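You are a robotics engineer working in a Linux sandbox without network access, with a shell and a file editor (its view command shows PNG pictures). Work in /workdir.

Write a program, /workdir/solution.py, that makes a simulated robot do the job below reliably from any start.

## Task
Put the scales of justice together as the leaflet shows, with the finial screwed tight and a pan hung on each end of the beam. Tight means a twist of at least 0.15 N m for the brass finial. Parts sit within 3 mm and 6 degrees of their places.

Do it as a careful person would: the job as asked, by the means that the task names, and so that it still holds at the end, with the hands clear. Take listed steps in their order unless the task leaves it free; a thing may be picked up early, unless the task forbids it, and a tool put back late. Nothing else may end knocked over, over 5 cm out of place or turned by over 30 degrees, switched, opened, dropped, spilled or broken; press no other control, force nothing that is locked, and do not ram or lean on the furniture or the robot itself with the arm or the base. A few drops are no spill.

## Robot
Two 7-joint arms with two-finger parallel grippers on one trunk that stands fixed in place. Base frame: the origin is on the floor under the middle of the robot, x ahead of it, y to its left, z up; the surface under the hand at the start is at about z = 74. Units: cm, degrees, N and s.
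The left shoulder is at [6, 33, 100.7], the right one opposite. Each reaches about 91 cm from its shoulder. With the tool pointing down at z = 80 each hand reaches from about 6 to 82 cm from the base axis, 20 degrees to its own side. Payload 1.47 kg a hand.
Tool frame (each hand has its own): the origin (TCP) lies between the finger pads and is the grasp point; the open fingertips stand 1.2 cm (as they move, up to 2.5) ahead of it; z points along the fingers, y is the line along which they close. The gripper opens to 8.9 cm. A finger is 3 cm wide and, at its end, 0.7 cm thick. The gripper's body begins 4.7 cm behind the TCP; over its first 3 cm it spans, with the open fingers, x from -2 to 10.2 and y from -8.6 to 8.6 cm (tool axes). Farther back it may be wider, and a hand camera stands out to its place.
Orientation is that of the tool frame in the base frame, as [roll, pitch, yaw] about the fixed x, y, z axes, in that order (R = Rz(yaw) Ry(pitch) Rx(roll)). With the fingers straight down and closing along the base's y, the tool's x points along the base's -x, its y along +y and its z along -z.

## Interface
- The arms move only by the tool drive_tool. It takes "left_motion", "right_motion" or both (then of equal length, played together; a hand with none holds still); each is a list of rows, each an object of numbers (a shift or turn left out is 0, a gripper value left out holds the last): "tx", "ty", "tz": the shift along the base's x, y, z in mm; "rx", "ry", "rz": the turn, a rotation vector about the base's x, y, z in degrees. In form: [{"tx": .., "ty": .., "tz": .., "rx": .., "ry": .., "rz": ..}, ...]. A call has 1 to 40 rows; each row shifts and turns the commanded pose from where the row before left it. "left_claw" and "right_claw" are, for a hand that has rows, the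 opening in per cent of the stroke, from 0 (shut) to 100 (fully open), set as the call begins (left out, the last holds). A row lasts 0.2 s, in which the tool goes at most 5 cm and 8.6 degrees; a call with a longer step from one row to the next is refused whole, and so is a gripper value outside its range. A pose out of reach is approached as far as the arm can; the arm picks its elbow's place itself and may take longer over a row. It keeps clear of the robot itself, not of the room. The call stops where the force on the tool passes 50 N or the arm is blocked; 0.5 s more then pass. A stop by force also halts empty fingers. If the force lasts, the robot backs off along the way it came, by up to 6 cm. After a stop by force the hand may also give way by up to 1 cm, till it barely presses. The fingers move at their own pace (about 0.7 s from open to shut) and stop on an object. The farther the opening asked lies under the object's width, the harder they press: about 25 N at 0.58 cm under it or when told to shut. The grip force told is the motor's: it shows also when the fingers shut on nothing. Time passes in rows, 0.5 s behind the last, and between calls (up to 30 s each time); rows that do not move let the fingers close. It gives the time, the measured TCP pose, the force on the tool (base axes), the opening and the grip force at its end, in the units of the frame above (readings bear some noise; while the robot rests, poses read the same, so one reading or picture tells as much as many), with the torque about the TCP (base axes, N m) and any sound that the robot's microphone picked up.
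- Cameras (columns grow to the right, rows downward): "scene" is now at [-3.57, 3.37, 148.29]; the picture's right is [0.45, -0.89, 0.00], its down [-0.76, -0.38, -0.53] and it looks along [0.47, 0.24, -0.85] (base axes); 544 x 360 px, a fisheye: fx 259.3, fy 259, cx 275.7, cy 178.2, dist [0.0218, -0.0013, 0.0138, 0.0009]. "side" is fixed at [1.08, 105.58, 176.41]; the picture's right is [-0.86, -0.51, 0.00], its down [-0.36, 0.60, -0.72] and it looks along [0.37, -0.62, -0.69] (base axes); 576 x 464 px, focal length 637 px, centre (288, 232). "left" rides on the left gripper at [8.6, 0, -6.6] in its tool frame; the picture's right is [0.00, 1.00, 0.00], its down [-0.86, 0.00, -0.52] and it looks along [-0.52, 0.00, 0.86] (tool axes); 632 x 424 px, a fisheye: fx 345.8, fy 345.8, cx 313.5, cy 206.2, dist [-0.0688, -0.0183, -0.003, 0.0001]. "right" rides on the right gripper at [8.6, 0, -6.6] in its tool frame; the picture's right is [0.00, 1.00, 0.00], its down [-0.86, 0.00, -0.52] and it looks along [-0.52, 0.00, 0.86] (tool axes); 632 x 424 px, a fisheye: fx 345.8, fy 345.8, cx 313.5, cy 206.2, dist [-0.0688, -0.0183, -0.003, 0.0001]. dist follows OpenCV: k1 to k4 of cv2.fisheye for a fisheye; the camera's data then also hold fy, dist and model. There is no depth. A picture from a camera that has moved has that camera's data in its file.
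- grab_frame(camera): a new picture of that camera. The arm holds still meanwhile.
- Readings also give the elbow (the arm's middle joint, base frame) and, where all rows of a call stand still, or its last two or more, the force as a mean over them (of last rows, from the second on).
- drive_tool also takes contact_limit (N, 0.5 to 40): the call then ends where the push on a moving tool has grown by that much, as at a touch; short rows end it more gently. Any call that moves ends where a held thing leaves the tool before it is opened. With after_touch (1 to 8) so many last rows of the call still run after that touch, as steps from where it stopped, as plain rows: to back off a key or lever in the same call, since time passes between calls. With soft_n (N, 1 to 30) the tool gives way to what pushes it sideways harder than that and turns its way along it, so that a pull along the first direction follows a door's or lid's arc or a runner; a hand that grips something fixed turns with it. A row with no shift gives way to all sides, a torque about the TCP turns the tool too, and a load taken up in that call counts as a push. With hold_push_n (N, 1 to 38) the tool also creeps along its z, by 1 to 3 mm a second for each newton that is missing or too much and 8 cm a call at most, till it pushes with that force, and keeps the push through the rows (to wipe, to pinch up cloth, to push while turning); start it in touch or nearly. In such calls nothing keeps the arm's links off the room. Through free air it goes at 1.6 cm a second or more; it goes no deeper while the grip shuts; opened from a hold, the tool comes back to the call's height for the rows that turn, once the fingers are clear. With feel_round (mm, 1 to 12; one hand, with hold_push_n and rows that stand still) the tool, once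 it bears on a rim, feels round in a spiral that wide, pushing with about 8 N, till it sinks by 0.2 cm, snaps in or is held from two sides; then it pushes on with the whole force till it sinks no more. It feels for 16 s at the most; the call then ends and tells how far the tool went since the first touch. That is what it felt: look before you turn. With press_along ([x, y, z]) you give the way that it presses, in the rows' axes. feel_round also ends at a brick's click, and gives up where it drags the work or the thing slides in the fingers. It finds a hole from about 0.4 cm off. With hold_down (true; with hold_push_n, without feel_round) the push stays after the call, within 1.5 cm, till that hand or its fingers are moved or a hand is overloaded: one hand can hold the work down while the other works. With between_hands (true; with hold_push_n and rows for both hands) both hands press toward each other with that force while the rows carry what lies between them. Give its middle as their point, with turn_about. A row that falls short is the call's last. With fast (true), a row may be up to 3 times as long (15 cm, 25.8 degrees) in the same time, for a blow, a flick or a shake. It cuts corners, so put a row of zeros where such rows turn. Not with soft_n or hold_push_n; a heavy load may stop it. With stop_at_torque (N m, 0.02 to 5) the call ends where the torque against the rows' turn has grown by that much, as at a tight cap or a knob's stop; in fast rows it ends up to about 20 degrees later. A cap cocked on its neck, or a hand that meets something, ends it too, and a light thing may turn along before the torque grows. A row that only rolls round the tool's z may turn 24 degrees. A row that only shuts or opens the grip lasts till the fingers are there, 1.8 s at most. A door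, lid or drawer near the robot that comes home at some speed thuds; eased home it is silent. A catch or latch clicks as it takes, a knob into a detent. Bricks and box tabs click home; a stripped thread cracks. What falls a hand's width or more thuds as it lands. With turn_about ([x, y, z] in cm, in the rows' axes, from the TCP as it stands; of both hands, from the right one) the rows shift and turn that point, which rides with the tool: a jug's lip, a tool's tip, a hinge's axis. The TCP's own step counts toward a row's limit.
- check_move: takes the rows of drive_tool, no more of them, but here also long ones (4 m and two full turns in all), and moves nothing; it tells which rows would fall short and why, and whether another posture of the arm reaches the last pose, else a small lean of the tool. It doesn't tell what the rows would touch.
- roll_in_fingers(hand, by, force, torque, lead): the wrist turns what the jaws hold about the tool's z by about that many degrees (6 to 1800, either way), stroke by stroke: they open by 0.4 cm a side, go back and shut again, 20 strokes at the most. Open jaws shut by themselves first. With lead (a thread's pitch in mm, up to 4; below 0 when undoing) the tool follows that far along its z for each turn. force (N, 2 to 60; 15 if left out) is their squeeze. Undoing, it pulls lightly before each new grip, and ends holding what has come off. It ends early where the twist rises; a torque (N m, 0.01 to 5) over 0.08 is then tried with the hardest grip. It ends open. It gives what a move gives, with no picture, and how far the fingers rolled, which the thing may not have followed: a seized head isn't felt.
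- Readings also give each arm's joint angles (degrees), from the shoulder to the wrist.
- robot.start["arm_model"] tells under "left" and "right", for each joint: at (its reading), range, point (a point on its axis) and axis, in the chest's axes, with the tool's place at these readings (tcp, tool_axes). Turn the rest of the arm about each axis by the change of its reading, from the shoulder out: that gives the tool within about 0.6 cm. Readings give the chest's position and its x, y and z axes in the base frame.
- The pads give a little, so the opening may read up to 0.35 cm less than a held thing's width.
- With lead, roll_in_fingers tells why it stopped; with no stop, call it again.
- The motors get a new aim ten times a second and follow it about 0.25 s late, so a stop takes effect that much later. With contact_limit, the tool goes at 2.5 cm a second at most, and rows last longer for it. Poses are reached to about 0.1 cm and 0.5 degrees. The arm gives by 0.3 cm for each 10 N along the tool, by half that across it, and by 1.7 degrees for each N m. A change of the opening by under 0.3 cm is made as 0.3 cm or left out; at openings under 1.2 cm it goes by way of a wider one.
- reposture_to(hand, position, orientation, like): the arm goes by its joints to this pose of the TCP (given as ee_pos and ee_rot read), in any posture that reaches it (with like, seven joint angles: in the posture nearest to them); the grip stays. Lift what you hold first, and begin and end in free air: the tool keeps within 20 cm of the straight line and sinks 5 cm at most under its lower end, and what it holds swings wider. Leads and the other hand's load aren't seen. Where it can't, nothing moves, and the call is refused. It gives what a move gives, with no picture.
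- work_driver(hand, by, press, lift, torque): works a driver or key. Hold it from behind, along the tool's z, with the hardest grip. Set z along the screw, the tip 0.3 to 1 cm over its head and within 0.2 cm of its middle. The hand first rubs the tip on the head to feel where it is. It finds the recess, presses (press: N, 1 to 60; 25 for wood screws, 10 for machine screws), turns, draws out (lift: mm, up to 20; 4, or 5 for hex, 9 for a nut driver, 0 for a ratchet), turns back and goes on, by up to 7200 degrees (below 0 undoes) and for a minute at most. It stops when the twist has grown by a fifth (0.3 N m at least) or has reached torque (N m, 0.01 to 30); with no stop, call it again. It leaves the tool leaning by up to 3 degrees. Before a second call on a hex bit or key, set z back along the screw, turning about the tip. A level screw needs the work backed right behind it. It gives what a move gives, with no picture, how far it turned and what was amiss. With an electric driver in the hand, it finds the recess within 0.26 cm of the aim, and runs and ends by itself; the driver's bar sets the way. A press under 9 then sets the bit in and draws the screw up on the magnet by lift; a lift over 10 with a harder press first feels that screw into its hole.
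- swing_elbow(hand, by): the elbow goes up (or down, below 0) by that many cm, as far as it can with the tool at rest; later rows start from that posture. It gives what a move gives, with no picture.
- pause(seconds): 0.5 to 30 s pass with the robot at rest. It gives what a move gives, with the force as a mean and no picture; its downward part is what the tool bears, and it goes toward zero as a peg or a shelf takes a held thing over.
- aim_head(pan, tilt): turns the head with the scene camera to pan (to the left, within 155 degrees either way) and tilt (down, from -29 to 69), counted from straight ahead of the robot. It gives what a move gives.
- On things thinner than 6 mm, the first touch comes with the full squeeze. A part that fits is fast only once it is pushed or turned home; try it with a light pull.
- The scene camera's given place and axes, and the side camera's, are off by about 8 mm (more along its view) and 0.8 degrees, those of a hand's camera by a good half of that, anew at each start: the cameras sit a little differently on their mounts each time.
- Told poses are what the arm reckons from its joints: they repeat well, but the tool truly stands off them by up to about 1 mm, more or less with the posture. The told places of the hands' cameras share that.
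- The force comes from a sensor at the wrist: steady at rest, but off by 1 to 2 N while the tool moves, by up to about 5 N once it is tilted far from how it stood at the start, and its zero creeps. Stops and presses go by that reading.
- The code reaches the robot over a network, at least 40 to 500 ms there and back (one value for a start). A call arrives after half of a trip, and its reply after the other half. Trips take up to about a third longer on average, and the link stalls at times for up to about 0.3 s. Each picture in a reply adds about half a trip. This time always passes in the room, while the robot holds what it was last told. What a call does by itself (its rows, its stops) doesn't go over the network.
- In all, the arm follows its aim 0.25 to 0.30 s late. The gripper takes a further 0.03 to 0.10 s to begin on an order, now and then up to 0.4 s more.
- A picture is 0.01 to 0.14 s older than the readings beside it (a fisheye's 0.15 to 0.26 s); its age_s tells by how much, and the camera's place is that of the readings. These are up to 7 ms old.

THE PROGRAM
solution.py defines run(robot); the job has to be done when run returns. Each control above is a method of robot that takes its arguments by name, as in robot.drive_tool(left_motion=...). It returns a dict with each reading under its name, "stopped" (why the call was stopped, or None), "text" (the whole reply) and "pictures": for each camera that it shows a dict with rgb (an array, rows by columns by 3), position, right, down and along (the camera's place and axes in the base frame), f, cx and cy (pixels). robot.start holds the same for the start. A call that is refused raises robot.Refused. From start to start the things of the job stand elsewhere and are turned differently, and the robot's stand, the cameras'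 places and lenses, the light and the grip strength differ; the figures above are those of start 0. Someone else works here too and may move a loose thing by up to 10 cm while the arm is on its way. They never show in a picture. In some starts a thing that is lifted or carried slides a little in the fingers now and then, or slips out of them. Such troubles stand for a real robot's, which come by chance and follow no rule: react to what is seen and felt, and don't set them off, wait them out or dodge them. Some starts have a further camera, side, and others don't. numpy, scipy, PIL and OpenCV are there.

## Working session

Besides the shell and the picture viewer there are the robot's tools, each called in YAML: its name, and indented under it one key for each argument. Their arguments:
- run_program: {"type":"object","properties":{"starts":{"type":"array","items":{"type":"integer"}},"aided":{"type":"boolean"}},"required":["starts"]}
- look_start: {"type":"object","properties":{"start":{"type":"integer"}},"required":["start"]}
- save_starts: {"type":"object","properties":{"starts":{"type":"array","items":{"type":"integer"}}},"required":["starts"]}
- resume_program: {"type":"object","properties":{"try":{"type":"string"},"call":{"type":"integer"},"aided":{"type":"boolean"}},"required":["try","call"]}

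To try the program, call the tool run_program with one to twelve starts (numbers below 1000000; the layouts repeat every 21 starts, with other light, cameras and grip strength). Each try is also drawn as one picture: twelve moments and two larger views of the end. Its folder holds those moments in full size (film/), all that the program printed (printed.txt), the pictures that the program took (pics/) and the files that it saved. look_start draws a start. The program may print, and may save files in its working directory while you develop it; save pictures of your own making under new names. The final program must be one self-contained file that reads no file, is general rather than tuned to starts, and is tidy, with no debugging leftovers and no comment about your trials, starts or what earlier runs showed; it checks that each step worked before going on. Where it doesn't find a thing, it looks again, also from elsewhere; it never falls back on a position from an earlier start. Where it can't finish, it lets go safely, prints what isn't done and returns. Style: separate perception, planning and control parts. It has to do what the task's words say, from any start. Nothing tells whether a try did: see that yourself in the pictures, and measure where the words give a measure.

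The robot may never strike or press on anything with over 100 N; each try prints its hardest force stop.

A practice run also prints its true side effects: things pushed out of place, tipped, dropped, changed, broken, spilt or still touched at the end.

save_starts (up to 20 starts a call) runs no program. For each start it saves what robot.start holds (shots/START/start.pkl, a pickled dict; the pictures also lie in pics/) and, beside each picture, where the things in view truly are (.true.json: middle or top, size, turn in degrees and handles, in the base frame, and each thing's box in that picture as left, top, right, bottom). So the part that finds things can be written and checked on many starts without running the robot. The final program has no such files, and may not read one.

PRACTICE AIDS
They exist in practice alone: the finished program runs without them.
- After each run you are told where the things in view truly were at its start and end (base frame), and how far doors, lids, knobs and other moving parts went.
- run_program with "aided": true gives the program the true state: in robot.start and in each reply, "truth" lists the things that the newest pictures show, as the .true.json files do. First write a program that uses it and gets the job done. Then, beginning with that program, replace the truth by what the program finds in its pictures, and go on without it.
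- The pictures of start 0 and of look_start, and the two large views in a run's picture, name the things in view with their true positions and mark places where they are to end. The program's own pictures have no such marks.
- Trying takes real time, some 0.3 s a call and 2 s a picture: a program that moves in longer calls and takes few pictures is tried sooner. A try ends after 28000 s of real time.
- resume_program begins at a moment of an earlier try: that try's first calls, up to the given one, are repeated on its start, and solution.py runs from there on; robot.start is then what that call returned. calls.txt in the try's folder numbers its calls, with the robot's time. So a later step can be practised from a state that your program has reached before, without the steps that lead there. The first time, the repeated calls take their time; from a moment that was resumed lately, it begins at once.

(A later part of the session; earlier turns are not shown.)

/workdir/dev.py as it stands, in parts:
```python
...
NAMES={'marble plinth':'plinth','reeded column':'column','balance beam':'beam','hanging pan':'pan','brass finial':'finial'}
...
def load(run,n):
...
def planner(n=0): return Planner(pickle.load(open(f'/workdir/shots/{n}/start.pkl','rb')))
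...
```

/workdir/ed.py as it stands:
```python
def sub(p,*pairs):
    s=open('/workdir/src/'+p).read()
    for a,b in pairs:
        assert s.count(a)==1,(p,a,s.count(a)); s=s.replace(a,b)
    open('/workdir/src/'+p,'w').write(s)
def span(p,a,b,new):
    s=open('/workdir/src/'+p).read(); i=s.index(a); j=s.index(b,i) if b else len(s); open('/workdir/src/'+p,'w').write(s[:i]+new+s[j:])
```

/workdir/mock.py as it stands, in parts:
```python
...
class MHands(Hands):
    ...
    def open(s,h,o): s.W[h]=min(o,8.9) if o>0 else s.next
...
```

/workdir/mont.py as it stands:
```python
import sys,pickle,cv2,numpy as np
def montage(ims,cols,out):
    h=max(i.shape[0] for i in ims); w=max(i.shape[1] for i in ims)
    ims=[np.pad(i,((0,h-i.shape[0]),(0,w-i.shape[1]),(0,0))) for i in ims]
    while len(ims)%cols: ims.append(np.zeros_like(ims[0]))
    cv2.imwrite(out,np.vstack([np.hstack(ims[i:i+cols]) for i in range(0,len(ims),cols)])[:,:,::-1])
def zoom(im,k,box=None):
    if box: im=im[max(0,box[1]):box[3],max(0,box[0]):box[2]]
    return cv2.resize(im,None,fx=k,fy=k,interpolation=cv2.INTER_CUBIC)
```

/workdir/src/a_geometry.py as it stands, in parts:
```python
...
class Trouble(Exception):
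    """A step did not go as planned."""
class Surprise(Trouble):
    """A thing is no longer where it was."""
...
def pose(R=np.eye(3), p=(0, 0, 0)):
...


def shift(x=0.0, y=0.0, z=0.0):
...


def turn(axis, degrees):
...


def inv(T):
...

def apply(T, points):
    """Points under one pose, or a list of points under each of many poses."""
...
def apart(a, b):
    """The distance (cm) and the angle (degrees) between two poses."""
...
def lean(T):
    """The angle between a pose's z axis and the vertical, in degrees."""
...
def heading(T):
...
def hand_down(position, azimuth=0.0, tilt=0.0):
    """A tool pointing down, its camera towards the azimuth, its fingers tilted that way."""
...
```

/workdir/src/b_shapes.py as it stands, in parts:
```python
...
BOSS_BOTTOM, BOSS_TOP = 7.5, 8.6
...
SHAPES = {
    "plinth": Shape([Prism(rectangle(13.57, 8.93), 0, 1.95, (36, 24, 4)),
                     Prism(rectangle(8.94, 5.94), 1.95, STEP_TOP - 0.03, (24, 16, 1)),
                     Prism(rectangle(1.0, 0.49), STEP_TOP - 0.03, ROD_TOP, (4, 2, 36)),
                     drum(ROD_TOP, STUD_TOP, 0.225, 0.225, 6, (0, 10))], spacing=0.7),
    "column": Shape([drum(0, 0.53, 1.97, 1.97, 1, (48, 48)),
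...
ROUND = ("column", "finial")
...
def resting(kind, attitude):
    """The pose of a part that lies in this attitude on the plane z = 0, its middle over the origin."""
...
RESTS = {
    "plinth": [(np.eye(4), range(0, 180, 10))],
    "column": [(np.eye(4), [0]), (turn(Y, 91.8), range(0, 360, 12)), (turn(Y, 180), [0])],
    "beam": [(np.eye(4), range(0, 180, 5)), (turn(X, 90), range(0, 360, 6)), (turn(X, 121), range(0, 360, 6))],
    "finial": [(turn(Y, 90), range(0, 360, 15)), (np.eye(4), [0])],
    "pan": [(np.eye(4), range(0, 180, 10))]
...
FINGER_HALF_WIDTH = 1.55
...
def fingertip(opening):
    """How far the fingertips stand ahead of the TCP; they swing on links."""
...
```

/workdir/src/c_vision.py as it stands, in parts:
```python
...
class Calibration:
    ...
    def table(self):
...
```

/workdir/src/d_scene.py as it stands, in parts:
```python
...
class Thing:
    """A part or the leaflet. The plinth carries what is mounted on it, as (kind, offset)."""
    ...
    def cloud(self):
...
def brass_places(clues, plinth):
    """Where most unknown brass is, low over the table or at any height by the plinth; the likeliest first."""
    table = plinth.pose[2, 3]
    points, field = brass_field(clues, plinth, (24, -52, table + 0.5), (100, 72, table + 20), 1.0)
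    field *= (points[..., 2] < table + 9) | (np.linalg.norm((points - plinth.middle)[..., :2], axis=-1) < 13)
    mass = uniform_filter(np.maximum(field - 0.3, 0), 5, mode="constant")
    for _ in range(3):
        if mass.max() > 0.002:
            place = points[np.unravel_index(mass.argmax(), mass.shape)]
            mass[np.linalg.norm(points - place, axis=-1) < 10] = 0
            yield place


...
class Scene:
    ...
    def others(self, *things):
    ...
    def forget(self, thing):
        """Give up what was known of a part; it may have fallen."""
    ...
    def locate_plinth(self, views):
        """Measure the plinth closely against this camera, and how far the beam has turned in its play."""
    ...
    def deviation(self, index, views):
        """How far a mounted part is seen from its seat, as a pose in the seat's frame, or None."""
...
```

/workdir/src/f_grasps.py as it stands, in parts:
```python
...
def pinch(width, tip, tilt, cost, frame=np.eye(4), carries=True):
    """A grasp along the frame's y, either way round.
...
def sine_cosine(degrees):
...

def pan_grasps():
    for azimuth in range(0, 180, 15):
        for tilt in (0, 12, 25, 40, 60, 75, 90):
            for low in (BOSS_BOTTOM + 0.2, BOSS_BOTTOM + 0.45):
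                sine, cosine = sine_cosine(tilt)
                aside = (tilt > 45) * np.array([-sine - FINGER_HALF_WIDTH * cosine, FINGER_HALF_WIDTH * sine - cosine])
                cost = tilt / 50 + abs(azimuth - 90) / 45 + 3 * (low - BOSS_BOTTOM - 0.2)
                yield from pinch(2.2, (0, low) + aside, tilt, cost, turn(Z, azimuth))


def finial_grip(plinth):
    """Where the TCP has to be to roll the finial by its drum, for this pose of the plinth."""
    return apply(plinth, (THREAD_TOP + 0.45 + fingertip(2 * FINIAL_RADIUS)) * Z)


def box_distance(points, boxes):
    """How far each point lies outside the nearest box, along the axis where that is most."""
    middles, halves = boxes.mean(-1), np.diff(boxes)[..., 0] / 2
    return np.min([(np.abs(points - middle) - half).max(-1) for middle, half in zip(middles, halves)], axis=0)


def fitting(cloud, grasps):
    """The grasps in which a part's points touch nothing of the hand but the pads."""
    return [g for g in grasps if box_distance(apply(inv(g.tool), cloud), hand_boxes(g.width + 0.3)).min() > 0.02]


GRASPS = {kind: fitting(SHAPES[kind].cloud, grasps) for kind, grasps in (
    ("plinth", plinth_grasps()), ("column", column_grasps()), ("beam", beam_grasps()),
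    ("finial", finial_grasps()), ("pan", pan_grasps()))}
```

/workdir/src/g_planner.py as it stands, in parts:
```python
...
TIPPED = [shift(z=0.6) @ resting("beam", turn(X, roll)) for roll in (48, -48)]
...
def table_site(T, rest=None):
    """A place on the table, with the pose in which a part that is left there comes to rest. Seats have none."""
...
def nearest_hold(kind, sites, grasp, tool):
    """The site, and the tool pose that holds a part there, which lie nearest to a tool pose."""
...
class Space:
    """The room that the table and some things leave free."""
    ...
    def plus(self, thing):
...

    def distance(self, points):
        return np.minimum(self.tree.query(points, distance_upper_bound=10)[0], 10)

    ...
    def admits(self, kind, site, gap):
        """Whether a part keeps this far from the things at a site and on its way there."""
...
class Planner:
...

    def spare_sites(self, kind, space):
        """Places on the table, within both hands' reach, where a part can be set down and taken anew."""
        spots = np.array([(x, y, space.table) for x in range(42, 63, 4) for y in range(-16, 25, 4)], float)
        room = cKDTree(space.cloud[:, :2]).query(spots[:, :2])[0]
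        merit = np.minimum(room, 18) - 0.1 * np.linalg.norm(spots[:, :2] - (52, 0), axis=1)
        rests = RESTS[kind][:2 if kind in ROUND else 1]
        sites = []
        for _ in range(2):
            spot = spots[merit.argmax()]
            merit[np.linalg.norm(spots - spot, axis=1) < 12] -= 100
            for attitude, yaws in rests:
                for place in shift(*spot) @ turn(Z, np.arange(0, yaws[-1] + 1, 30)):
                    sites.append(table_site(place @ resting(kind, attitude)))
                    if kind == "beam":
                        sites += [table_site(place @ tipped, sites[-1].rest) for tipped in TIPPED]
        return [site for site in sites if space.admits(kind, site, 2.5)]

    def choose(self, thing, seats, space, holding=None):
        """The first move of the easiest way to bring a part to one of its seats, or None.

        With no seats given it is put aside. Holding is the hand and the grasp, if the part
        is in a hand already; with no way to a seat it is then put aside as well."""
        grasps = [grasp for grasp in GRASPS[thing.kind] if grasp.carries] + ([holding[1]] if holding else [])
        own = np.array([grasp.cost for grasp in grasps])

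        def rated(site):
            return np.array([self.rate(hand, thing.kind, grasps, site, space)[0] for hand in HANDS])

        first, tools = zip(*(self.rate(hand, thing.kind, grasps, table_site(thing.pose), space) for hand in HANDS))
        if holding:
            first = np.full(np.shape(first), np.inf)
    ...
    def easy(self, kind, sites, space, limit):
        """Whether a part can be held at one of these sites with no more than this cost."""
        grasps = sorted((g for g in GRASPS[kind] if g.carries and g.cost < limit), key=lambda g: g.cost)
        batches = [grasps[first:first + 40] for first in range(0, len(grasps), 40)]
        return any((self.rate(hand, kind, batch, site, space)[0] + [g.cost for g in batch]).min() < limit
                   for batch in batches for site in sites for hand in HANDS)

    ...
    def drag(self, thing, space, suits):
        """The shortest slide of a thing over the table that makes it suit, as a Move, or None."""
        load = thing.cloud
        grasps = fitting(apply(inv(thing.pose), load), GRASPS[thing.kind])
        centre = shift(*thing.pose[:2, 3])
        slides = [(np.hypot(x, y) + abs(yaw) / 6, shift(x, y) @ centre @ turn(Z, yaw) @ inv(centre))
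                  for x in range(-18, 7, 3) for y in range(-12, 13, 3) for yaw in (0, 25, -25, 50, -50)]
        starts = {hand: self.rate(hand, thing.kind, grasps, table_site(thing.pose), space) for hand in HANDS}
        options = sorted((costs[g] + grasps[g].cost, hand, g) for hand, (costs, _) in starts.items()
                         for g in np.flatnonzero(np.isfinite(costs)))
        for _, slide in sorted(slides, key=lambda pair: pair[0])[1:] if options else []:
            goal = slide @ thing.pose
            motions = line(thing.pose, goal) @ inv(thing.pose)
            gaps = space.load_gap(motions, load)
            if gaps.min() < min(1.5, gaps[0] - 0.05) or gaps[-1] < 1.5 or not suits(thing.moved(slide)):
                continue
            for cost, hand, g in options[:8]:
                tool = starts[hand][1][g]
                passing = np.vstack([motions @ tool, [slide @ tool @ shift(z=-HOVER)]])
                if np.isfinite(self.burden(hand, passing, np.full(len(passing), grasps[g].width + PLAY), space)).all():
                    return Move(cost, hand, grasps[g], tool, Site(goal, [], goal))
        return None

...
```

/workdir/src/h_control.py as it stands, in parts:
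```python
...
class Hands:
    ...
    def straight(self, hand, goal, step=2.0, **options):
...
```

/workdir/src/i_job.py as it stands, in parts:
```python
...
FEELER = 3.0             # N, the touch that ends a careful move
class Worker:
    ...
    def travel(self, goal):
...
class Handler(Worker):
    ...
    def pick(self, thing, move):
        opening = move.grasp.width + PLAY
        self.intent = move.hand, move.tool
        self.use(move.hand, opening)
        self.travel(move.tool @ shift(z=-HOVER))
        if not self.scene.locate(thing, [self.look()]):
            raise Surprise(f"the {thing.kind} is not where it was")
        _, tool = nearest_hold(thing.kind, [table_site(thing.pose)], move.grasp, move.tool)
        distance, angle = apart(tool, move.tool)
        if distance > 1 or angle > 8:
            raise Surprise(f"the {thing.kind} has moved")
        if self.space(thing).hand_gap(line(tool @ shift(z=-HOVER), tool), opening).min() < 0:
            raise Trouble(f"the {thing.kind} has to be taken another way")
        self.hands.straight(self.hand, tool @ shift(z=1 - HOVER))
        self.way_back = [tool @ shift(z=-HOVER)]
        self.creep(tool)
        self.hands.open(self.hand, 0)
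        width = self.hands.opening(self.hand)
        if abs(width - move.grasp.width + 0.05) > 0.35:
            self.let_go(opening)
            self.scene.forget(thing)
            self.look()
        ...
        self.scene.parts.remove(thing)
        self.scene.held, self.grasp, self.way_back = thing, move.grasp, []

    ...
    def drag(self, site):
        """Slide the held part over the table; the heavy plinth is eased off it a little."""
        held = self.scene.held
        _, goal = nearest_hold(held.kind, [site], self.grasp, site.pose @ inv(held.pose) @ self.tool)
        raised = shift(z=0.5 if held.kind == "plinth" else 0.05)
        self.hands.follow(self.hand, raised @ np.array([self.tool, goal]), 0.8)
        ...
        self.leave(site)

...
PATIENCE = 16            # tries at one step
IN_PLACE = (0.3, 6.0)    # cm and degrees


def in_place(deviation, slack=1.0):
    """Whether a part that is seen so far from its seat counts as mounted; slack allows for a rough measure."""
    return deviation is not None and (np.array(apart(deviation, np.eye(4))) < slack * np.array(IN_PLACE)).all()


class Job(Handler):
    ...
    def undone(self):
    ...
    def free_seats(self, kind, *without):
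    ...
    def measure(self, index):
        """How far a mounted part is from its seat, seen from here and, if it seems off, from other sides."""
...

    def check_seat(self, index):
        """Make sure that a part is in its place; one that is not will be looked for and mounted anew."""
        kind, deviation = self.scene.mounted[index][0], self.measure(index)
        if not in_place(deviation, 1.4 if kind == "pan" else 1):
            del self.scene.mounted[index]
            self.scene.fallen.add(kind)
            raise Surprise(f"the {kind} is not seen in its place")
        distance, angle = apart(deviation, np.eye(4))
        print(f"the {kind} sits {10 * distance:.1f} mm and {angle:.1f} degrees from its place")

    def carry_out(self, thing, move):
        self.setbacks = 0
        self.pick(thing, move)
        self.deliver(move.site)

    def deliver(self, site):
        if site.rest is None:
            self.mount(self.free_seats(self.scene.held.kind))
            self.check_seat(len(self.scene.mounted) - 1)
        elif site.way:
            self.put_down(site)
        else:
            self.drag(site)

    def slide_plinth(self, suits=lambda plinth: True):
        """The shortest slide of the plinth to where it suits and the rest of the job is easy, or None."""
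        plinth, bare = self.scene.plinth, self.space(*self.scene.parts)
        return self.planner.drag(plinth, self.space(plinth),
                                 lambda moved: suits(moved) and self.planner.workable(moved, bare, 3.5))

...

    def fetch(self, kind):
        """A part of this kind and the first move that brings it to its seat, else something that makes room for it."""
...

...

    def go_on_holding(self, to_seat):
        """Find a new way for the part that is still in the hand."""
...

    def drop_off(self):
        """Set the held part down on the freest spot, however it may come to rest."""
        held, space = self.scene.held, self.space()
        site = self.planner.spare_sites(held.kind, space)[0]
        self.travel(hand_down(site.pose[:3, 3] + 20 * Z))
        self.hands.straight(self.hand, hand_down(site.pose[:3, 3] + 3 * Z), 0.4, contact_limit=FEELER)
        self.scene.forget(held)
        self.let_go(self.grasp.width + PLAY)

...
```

```bash
cd /workdir && cat > t.py <<'EOF'
from ed import *
span('f_grasps.py','def pan_grasps','def finial_grip','''def pan_grasps():
    for azimuth in range(0, 180, 15):
        for tilt in (0, 12, 25, 40):
            for low in (BOSS_BOTTOM + 0.2, BOSS_BOTTOM + 0.45):
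                cost = tilt / 50 + abs(azimuth - 90) / 45 + 3 * (low - BOSS_BOTTOM - 0.2)
                yield from pinch(2.2, (0, low), tilt, cost, turn(Z, azimuth))


def lying_pan_grasps(T):
    """By the boss, from the side that is up, as deep as the fingers can go over what the pan lies on."""
    upper_side = turn(Z, np.degrees(np.arctan2(T[2, 1], T[2, 0])))
    floor = apply(T, SHAPES["pan"].corners)[:, 2].min() + 0.1
    for tilt in (50, 62, 74, 84, 92):
        sine, cosine = sine_cosine(tilt)
        for aside in (-1.0, -0.5, 0, 0.5, 0.85, 1.15, 1.45):
            for bite in np.arange(1.0, 0.15, -0.05):
                tip = (-aside * cosine - bite * sine, (BOSS_BOTTOM + BOSS_TOP) / 2 + aside * sine - bite * cosine)
                grasps = pinch(2.2, tip, tilt, 1.8 - 1.5 * bite, upper_side)
                ends = [(x, y, fingertip(2.2)) for x in (-FINGER_HALF_WIDTH, FINGER_HALF_WIDTH) for y in (-2, 2)]
                if apply(T @ grasps[0].tool, ends)[:, 2].min() > floor:
                    yield from grasps
                    break


''')
open('src/f_grasps.py','a').write('''def grasps_at(kind, T):
    """The ways to hold a part that has this pose."""
    lying = kind == "pan" and lean(T) > 45
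    return GRASPS[kind] + (fitting(SHAPES[kind].cloud, lying_pan_grasps(T)) if lying else [])


''')
sub('g_planner.py',
 ('grasps = [grasp for grasp in GRASPS[thing.kind] if grasp.carries] + ([holding[1]] if holding else [])',
  'grasps = [grasp for grasp in grasps_at(thing.kind, thing.pose) if grasp.carries] + ([holding[1]] if holding else [])'),
 ('grasps = sorted((g for g in GRASPS[kind] if g.carries and g.cost < limit), key=lambda g: g.cost)',
  'grasps = sorted((g for g in grasps_at(kind, sites[0].pose) if g.carries and g.cost < limit), key=lambda g: g.cost)'),
 ('fitting(apply(inv(thing.pose), load), GRASPS[thing.kind])','fitting(apply(inv(thing.pose), load), grasps_at(thing.kind, thing.pose))'))
EOF
python t.py; tail -c 700 src/f_grasps.py; cat > t2.py <<'EOF'
from dev import *
print(len(GRASPS['pan']))
P=planner(0)
for roll in range(0,180,15):
    T=shift(55,10,74)@turn(Z,40)@resting('pan',turn(Y,106.6)@turn(Z,roll))
    g=grasps_at('pan',T)[len(GRASPS['pan']):]
    print(roll,[(round(180-lean(x.tool)),round((1.8-x.cost)/1.5,2)) for x in g[::2]])
    t=time.time(); m=P.choose(Thing('pan',T),[],Space([],74)); print('   ',m and (round(m.cost,1),m.hand,round(180-lean(m.grasp.tool)),round((1.8-m.grasp.cost)/1.5,2)),round(time.time()-t,1))
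EOF
python t2.py
```

```text
zip(middles, halves)], axis=0)


def fitting(cloud, grasps):
    """The grasps in which a part's points touch nothing of the hand but the pads."""
    return [g for g in grasps if box_distance(apply(inv(g.tool), cloud), hand_boxes(g.width + 0.3)).min() > 0.02]


GRASPS = {kind: fitting(SHAPES[kind].cloud, grasps) for kind, grasps in (
    ("plinth", plinth_grasps()), ("column", column_grasps()), ("beam", beam_grasps()),
    ("finial", finial_grasps()), ("pan", pan_grasps()))}


def grasps_at(kind, T):
    """The ways to hold a part that has this pose."""
    lying = kind == "pan" and lean(T) > 45
    return GRASPS[kind] + (fitting(SHAPES[kind].cloud, lying_pan_grasps(T)) if lying else [])


188
0 [(92, np.float64(0.4)), (92, np.float64(0.35))]
    (np.float64(1006.5), 'left', 92, np.float64(0.4)) 2.9
15 [(92, np.float64(0.4)), (92, np.float64(0.3))]
    (np.float64(1006.4), 'left', 92, np.float64(0.4)) 2.9
30 [(84, np.float64(0.3)), (92, np.float64(0.5)), (92, np.float64(0.4)), (92, np.float64(0.3))]
    (np.float64(1006.4), 'left', 92, np.float64(0.5)) 2.9
45 [(50, np.float64(0.4)), (62, np.float64(0.5)), (74, np.float64(0.6)), (74, np.float64(0.3)), (84, np.float64(0.75)), (84, np.float64(0.5)), (84, np.float64(0.3)), (92, np.float64(0.7)), (92, np.float64(0.6)), (92, np.float64(0.5)), (92, np.float64(0.4)), (92, np.float64(0.35))]
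    (np.float64(1005.8), 'left', 84, np.float64(0.75)) 3.0
60 [(50, np.float64(1.0)), (50, np.float64(0.35)), (62, np.float64(0.95)), (62, np.float64(0.45)), (74, np.float64(0.9)), (74, np.float64(0.6)), (74, np.float64(0.3)), (84, np.float64(0.95)), (84, np.float64(0.7)), (84, np.float64(0.5)), (84, np.float64(0.3)), (92, np.float64(0.95)), (92, np.float64(0.85)), (92, np.float64(0.7)), (92, np.float64(0.55)), (92, np.float64(0.5)), (92, np.float64(0.4)), (92, np.float64(0.3))]
    (np.float64(1005.6), 'left', 74, np.float64(0.9)) 3.0
75 [(50, np.float64(1.0)), (50, np.float64(0.35)), (62, np.float64(0.95)), (62, np.float64(0.45)), (74, np.float64(0.9)), (74, np.float64(0.6)), (74, np.float64(0.3)), (84, np.float64(0.95)), (84, np.float64(0.7)), (84, np.float64(0.5)), (84, np.float64(0.3)), (92, np.float64(0.95)), (92, np.float64(0.85)), (92, np.float64(0.7)), (92, np.float64(0.55)), (92, np.float64(0.5)), (92, np.float64(0.4)), (92, np.float64(0.3))]
    (np.float64(1005.5), 'left', 74, np.float64(0.9)) 3.0
90 [(50, np.float64(1.0)), (50, np.float64(0.4)), (62, np.float64(1.0)), (62, np.float64(0.5)), (74, np.float64(0.95)), (74, np.float64(0.6)), (74, np.float64(0.3)), (84, np.float64(0.95)), (84, np.float64(0.75)), (84, np.float64(0.5)), (84, np.float64(0.3)), (92, np.float64(0.95)), (92, np.float64(0.85)), (92, np.float64(0.7)), (92, np.float64(0.6)), (92, np.float64(0.5)), (92, np.float64(0.4)), (92, np.float64(0.35))]
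    (np.float64(1005.6), 'left', 74, np.float64(0.95)) 3.0
105 [(50, np.float64(1.0)), (50, np.float64(0.35)), (62, np.float64(0.95)), (62, np.float64(0.45)), (74, np.float64(0.9)), (74, np.float64(0.6)), (74, np.float64(0.3)), (84, np.float64(0.95)), (84, np.float64(0.7)), (84, np.float64(0.5)), (84, np.float64(0.3)), (92, np.float64(0.95)), (92, np.float64(0.85)), (92, np.float64(0.7)), (92, np.float64(0.55)), (92, np.float64(0.5)), (92, np.float64(0.4)), (92, np.float64(0.3))]
    (np.float64(1005.5), 'left', 74, np.float64(0.9)) 3.0
120 [(50, np.float64(1.0)), (50, np.float64(0.35)), (62, np.float64(0.95)), (62, np.float64(0.45)), (74, np.float64(0.9)), (74, np.float64(0.6)), (74, np.float64(0.3)), (84, np.float64(0.95)), (84, np.float64(0.7)), (84, np.float64(0.5)), (84, np.float64(0.3)), (92, np.float64(0.95)), (92, np.float64(0.85)), (92, np.float64(0.7)), (92, np.float64(0.55)), (92, np.float64(0.5)), (92, np.float64(0.4)), (92, np.float64(0.3))]
    (np.float64(1005.6), 'left', 74, np.float64(0.9)) 3.0
135 [(50, np.float64(0.4)), (62, np.float64(0.5)), (74, np.float64(0.6)), (74, np.float64(0.3)), (84, np.float64(0.75)), (84, np.float64(0.5)), (84, np.float64(0.3)), (92, np.float64(0.7)), (92, np.float64(0.6)), (92, np.float64(0.5)), (92, np.float64(0.4)), (92, np.float64(0.35))]
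    (np.float64(1005.8), 'left', 84, np.float64(0.75)) 2.9
150 [(84, np.float64(0.3)), (92, np.float64(0.5)), (92, np.float64(0.4)), (92, np.float64(0.3))]
    (np.float64(1006.4), 'left', 92, np.float64(0.5)) 2.9
165 [(92, np.float64(0.4)), (92, np.float64(0.3))]
    (np.float64(1006.4), 'left', 92, np.float64(0.4)) 2.9
```

```bash
cd /workdir && cat > t.py <<'EOF'
from ed import *
span('f_grasps.py','def lying_pan_grasps','def finial_grip','''def is_lying_pan(kind, T):
    return kind == "pan" and lean(T) > 45


def upper_side(T):
    """The turn about a lying part's own axis that points its x upward."""
    return turn(Z, np.degrees(np.arctan2(T[2, 1], T[2, 0])))


def lying_pan_grasps(T):
    """By the boss, from the side that is up, as deep as the fingers can go over what the pan lies on."""
    floor = apply(T, SHAPES["pan"].corners)[:, 2].min() + 0.11
    ends = [(side * FINGER_HALF_WIDTH, 0, fingertip(2.2)) for side in (1, -1)]
    for tilt in (50, 62, 74, 84, 92):
        sine, cosine = sine_cosine(tilt)
        for aside in (-1.0, -0.5, 0, 0.5, 0.85, 1.15, 1.45):
            for bite in np.arange(1.0, 0.15, -0.05):
                tip = (-aside * cosine - bite * sine, (BOSS_BOTTOM + BOSS_TOP) / 2 + aside * sine - bite * cosine)
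                grasps = pinch(2.2, tip, tilt, 1.8 - 1.5 * bite, upper_side(T))
                if apply(T @ grasps[0].tool, ends)[:, 2].min() > floor:
                    yield from grasps
                    break


''')
span('f_grasps.py','def grasps_at',None,'''def grasps_at(kind, T):
    """The ways to hold a part that has this pose."""
    return GRASPS[kind] + (fitting(SHAPES[kind].cloud, lying_pan_grasps(T)) if is_lying_pan(kind, T) else [])


def renewed(grasp, tool, thing):
    """A grasp that was planned with this tool pose, for the part as measured since: a lying pan may have rolled."""
    if not is_lying_pan(thing.kind, thing.pose):
        return grasp
    return grasp._replace(tool=upper_side(thing.pose) @ inv(upper_side(tool @ inv(grasp.tool))) @ grasp.tool)


''')
span('g_planner.py','    def spare_sites','    def choose','''    def spare_sites(self, kind, space):
        """Places on the table, within both hands' reach, where a part can be set down and taken anew."""
        sites = []
        for spot in space.free_spots():
            for attitude, yaws in RESTS[kind][:2 if kind in ROUND else 1]:
                for place in shift(*spot) @ turn(Z, np.arange(0, yaws[-1] + 1, 30)):
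                    sites.append(table_site(place @ resting(kind, attitude)))
                    if kind == "beam":
                        sites += [table_site(place @ tipped, sites[-1].rest) for tipped in TIPPED]
        return [site for site in sites if space.admits(kind, site, 2.5)]

''')
sub('g_planner.py',('''    def distance(self, points):''','''    def free_spots(self):
        """The two roomiest spots in the middle of the table."""
        spots = np.array([(x, y, self.table) for x in range(42, 63, 4) for y in range(-16, 25, 4)], float)
        room = cKDTree(self.cloud[:-1, :2]).query(spots[:, :2])[0]
        merit = np.minimum(room, 18) - 0.1 * np.linalg.norm(spots[:, :2] - (52, 0), axis=1)
        best = spots[merit.argmax()]
        return best, spots[np.argmax(merit - 100 * (np.linalg.norm(spots - best, axis=1) < 12))]

    def distance(self, points):'''))
sub('d_scene.py',('(100, 72, table + 20)','(100, 77, table + 20)'))
sub('i_job.py',
 ('''        _, tool = nearest_hold(thing.kind, [table_site(thing.pose)], move.grasp, move.tool)
        distance, angle = apart(tool, move.tool)
        if distance > 1 or angle > 8:''','''        grasp = renewed(move.grasp, move.tool, thing)
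        _, tool = nearest_hold(thing.kind, [table_site(thing.pose)], grasp, move.tool)
        distance, angle = apart(tool, move.tool)
        if distance > 1 or angle > 8 or not fitting(SHAPES[thing.kind].cloud, [grasp]):'''),
 ('if abs(width - move.grasp.width + 0.05) > 0.35:','if abs(width - grasp.width + 0.05) > 0.35:'),
 ('self.scene.held, self.grasp, self.way_back = thing, move.grasp, []','self.scene.held, self.grasp, self.way_back = thing, grasp, []'),
 ('the heavy plinth is eased off it a little','the heavy plinth is lifted just clear of it'),
 ('shift(z=0.5 if held.kind == "plinth" else 0.05)','shift(z=1.4 if held.kind == "plinth" else 0.05)'),
 ('''        self.pick(thing, move)
        self.deliver(move.site)
''','''        self.pick(thing, move)
        self.way_back = self.way_off_seat()
        self.deliver(move.site)

    def way_off_seat(self):
        """The poses by which the held part comes free, if it was taken where it is threaded on its seat."""
        held = self.scene.held
        sites = [site for site in self.free_seats(held.kind) if apart(site.pose, held.pose)[0] < site.way[-1][2] + 0.3
                 and np.linalg.norm((site.pose - held.pose)[:2, 3]) < 1.5]
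        placing = self.planner.placing(self.hand, held.kind, self.grasp, sites, self.space())
        return [shift(*offset) @ self.tool for offset in placing[0].way] if placing else []
'''),
 ('''        held, space = self.scene.held, self.space()
        site = self.planner.spare_sites(held.kind, space)[0]
        self.travel(hand_down(site.pose[:3, 3] + 20 * Z))
        self.hands.straight(self.hand, hand_down(site.pose[:3, 3] + 3 * Z), 0.4, contact_limit=FEELER)
        self.scene.forget(held)
''','''        spot, _ = self.space().free_spots()
        self.travel(hand_down(spot + 20 * Z))
        self.hands.straight(self.hand, hand_down(spot + 3 * Z), 0.4, contact_limit=FEELER)
        self.scene.forget(self.scene.held)
'''),
)
span('i_job.py','    def check_seat','    def carry_out','''    def check_seat(self, index):
        """Make sure that a part is in its place; one that is not will be taken off and mounted anew."""
        (kind, offset), deviation = self.scene.mounted[index], self.measure(index)
        if not in_place(deviation):
            del self.scene.mounted[index]
            self.scene.fallen.add(kind)
            if deviation is not None:
                self.scene.parts.append(Thing(kind, self.scene.plinth.pose @ offset @ deviation, perched=True))
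            raise Surprise(f"the {kind} is not seen in its place")
        distance, angle = apart(deviation, np.eye(4))
        print(f"the {kind} sits {10 * distance:.1f} mm and {angle:.1f} degrees from its place")

''')
span('i_job.py','    def fetch','    def go_on_holding','''    def way_to_seat(self, thing, *without):
        """The first move that brings a part to a seat, if these other things were gone, or None."""
        sites = self.free_seats(thing.kind, thing, *without)
        return self.planner.choose(thing, sites, self.space(thing, *without)) if sites else None

    def fetch(self, kind):
        """A part of this kind and the first move that brings it to its seat, else something that makes room for it."""
        things = [thing for thing in self.scene.parts if thing.kind == kind]
        options = [(thing, move) for thing in things if (move := self.way_to_seat(thing))]
        if options:
            return min(options, key=lambda option: option[1].cost)
        for thing in things:
            for other, move in self.ways_to_make_room(thing):
                if move:
                    return other, move
        raise Trouble(f"the {kind} is out of reach")

    def ways_to_make_room(self, thing):
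        """Draw a part nearer, clear away what keeps it from its seat, or move the plinth."""
        plinth, space = self.scene.plinth, self.space(thing)
        takeable = self.planner.takeable(thing, space)
        if not takeable:
            yield thing, self.planner.drag(thing, space, lambda moved: self.planner.takeable(moved, space, 2.5))
        centre = (plinth if takeable else thing).middle
        loose = sorted(self.scene.others(thing, plinth), key=lambda other: np.linalg.norm(other.middle - centre))
        needed = next((count for count in range(1, len(loose) + 1) if self.way_to_seat(thing, *loose[:count])), 0)
        for other in reversed(loose[:needed]):
            yield other, self.planner.choose(other, [], self.space(other))
        rest = self.space(thing, plinth)
        if takeable:
            yield plinth, self.slide_plinth()
        elif self.planner.takeable(thing, rest, 4):
            yield plinth, self.slide_plinth(lambda moved: self.planner.takeable(thing, rest.plus(moved), 4))

''')
sub('i_job.py',('''        plinth, bare = self.scene.plinth, self.space(*self.scene.parts)
        return self.planner.drag(''','''        if self.undone()[0] == "tightening":     # the loose finial covers all that the plinth could be held by
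            return None
        plinth, bare = self.scene.plinth, self.space(*self.scene.parts)
        return self.planner.drag('''),
 ('IN_PLACE = (0.3, 6.0)    # cm and degrees','IN_PLACE = (0.28, 5.0)   # cm and degrees, a little under what is allowed'),
 ('''def in_place(deviation, slack=1.0):
    """Whether a part that is seen so far from its seat counts as mounted; slack allows for a rough measure."""
    return deviation is not None and (np.array(apart(deviation, np.eye(4))) < slack * np.array(IN_PLACE)).all()''',
 '''def in_place(deviation):
    """Whether a part that is seen so far from its seat counts as mounted."""
    return deviation is not None and (np.array(apart(deviation, np.eye(4))) < IN_PLACE).all()'''))
EOF
python t.py; grep -h "sits" runs/02[12]*/printed.txt | sort | awk '{print $2,$4,$7}' | tr '\n' ';'
```

```text
beam 0.6 0.2;beam 0.7 0.2;beam 0.8 0.3;beam 1.1 0.2;beam 1.2 0.3;beam 1.3 0.3;beam 1.6 0.4;beam 2.1 0.4;column 0.5 0.1;column 0.5 0.2;column 0.6 0.1;column 0.6 0.2;column 1.0 0.3;column 1.1 0.2;column 1.4 0.2;column 1.4 0.3;finial 0.1 0.1;finial 0.3 0.0;finial 0.3 0.1;finial 0.3 0.1;finial 0.3 0.2;finial 0.3 0.2;finial 0.4 0.2;finial 0.7 0.1;finial 1.0 0.2;finial 1.8 0.1;pan 0.5 0.5;pan 0.7 0.5;pan 0.8 0.2;pan 0.8 0.7;pan 1.0 1.4;pan 1.2 0.7;pan 1.3 0.5;pan 1.5 3.3;pan 1.6 0.3;pan 1.6 0.8;pan 1.6 2.1;pan 1.7 0.9;pan 1.7 0.9;pan 1.7 2.2;pan 1.8 0.9;pan 1.8 1.9;pan 1.9 4.9;pan 2.0 0.8;pan 2.1 0.6;pan 2.1 2.6;pan 2.3 0.5;pan 2.4 0.1;pan 2.4 0.8;pan 2.5 0.6;pan 2.5 0.9;pan 2.8 3.8;pan 2.9 1.0;pan 3.0 2.7;pan 3.2 4.4;
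```

```bash
cd /workdir && cat > t2.py <<'EOF'
from dev import *
for run in sorted(glob.glob('runs/02[12]_start*')):
    run=run[5:]; n=int(sorted(glob.glob(f'runs/{run}/view*.pkl'))[-1][-7:-4])
    sc,v,d=load(run,n); tr=d['truth']
    pl=[t for t in tr if t['name']=='marble plinth']
    if not pl or len(sc.mounted)<5: continue
    P=shift(*pl[0]['centre'][:2],74)@turn(Z,pl[0]['yaw'])
    print(run,[(NAMES[t['name']],apply(inv(P),t['centre']).round(2).tolist(),round((t['yaw']-pl[0]['yaw']+90)%180-90,1),t['tilt']) for t in tr if t['name'] in NAMES and t is not pl[0]])
    sc.locate_plinth([v])
    for i in (3,4):
        D=sc.deviation(i,[v]); print('    ',D is not None and (D[:3,3].round(2),(apply(D,4.3*Z)-4.3*Z).round(2),(apply(D,7.5*Z)-7.5*Z).round(2),round(heading(D),1),round(lean(D),1)))
print(tr)
EOF
python t2.py
```

```text
021_start23 [('column', [0.0, 0.0, 8.5], 46.0, 0), ('beam', [0.0, 0.0, 15.2], 0.0, 0), ('pan', [8.43, 0.17, 11.8], 0.0, 0), ('pan', [-8.46, 0.06, 11.8], 0.0, 0), ('finial', [0.0, 0.0, 16.9], 71.0, 0)]
     (array([ 0.18, -0.06, -0.19]), array([ 0.16, -0.09, -0.2 ]), array([ 0.14, -0.12, -0.2 ]), np.float64(-4.5), np.float64(0.5))
     (array([-0.  , -0.12,  0.12]), array([ 0.01, -0.12,  0.12]), array([ 0.02, -0.12,  0.12]), np.float64(-0.2), np.float64(0.2))
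021_start32 [('column', [-0.09, -0.04, 8.5], -75.0, 0), ('beam', [-0.09, -0.04, 15.2], 0.0, 0), ('pan', [8.43, -0.19, 11.8], -2.0, 0), ('pan', [-8.49, 0.06, 11.8], -1.0, 0), ('finial', [0.0, -0.0, 16.9], -68.0, 0)]
     (array([ 0.06, -0.2 ,  0.08]), array([ 0.05, -0.19,  0.08]), array([ 0.04, -0.19,  0.08]), np.float64(-2.9), np.float64(0.1))
     (array([-0.02, -0.14,  0.11]), array([ 0.  , -0.08,  0.11]), array([ 0.02, -0.04,  0.11]), np.float64(-0.0), np.float64(0.8))
022_start26 [('column', [0.0, 0.0, 8.5], -85.0, 0), ('beam', [0.0, 0.0, 15.2], -1.0, 0), ('pan', [8.46, -0.03, 11.8], -2.0, 0), ('pan', [-8.45, 0.13, 11.8], 0.0, 0), ('finial', [0.0, 0.0, 16.9], 49.0, 0)]
     (array([-0.07, -0.13,  0.12]), array([-0.06, -0.11,  0.12]), array([-0.05, -0.09,  0.12]), np.float64(-2.0), np.float64(0.3))
     (array([ 0.04, -0.02, -0.06]), array([ 0.04, -0.03, -0.06]), array([ 0.04, -0.03, -0.06]), np.float64(0.4), np.float64(0.0))
022_start27 [('column', [-0.09, -0.03, 8.5], -23.0, 0), ('beam', [-0.09, -0.03, 15.2], -1.0, 0), ('pan', [-8.58, 0.18, 11.8], 5.0, 0), ('pan', [8.48, -0.21, 11.8], -3.0, 0), ('finial', [0.0, 0.0, 16.9], -26.0, 0)]
     (array([ 0.02, -0.44, -0.01]), array([ 0.01, -0.43, -0.01]), array([ 0.01, -0.42, -0.01]), np.float64(-4.3), np.float64(0.2))
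     (array([ 0.07, -0.3 ,  0.12]), array([ 0.08, -0.36,  0.12]), array([ 0.08, -0.41,  0.12]), np.float64(2.4), np.float64(0.8))
022_start28 [('column', [0.09, -0.11, 8.5], 62.0, 0), ('beam', [-0.0, 0.0, 15.2], 0.0, 0), ('pan', [8.51, -0.09, 11.8], 1.0, 0), ('pan', [-8.42, -0.01, 11.8], -2.0, 0), ('finial', [-0.0, 0.0, 16.9], 40.0, 0)]
     (array([-0.05, -0.24,  0.14]), array([-0.04, -0.2 ,  0.14]), array([-0.04, -0.17,  0.14]), np.float64(-0.4), np.float64(0.5))
     (array([ 0.15,  0.05, -0.22]), array([ 0.16,  0.05, -0.22]), array([ 0.17,  0.06, -0.22]), np.float64(-0.8), np.float64(0.2))
022_start34 [('column', [-0.0, 0.0, 8.5], -78.0, 0), ('beam', [-0.0, 0.0, 15.2], 0.0, 0), ('pan', [-8.51, 0.03, 11.8], 1.0, 0), ('pan', [8.51, -0.03, 11.8], 0.0, 0), ('finial', [-0.0, 0.0, 16.9], -62.0, 0)]
     (array([ 0.03,  0.08, -0.09]), array([ 0.03,  0.08, -0.09]), array([ 0.04,  0.08, -0.09]), np.float64(1.6), np.float64(0.0))
     (array([ 0.24,  0.16, -0.15]), array([ 0.11,  0.07, -0.15]), array([ 0.01,  0.01, -0.16]), np.float64(-4.0), np.float64(2.1))
022_start36 [('column', [-0.03, 0.09, 8.5], -67.0, 0), ('beam', [0.0, 0.0, 15.2], 0.0, 0), ('pan', [8.48, -0.04, 11.8], -1.0, 0), ('pan', [-8.44, -0.05, 11.8], -7.0, 0), ('finial', [0.0, 0.0, 16.9], 68.0, 0)]
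     (array([-0.01, -0.17,  0.07]), array([-0.02, -0.17,  0.07]), array([-0.02, -0.17,  0.07]), np.float64(-2.2), np.float64(0.0))
     (array([-0.09, -0.04,  0.13]), array([-0.02, -0.04,  0.13]), array([ 0.02, -0.04,  0.13]), np.float64(-3.2), np.float64(0.9))
[{'name': 'marble plinth', 'centre': [69.3, 12.2, 82.2], 'size': [13.6, 9.0, 16.4], 'yaw': 161.0, 'tilt': 0, 'foot_top_z': [74.0, 90.4]}, {'name': 'reeded column', 'centre': [69.3, 12.1, 82.5], 'size': [4.0, 4.0, 11.0], 'yaw': -86.0, 'tilt': 0, 'foot_top_z': [77.0, 88.0]}, {'name': 'balance beam', 'centre': [69.3, 12.2, 89.2], 'size': [18.3, 2.0, 2.5], 'yaw': -19.0, 'tilt': 0, 'foot_top_z': [88.0, 90.5]}, {'name': 'hanging pan', 'centre': [61.3, 15.0, 85.8], 'size': [6.8, 6.9, 8.6], 'yaw': 160.0, 'tilt': 0, 'foot_top_z': [81.5, 90.1]}, {'name': 'hanging pan', 'centre': [77.3, 9.5, 85.8], 'size': [6.8, 6.9, 8.6], 'yaw': 154.0, 'tilt': 0, 'foot_top_z': [81.5, 90.1]}, {'name': 'brass finial', 'centre': [69.3, 12.2, 90.9], 'size': [2.5, 2.5, 3.8], 'yaw': 49.0, 'tilt': 0, 'foot_top_z': [89.0, 92.8]}, {'name': 'leaflet', 'centre': [96.0, 8.6, 87.3], 'size': [42.0, 19.3, 26.5], 'yaw': -83.0, 'tilt': 0, 'foot_top_z': [74.0, 100.5]}]
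```

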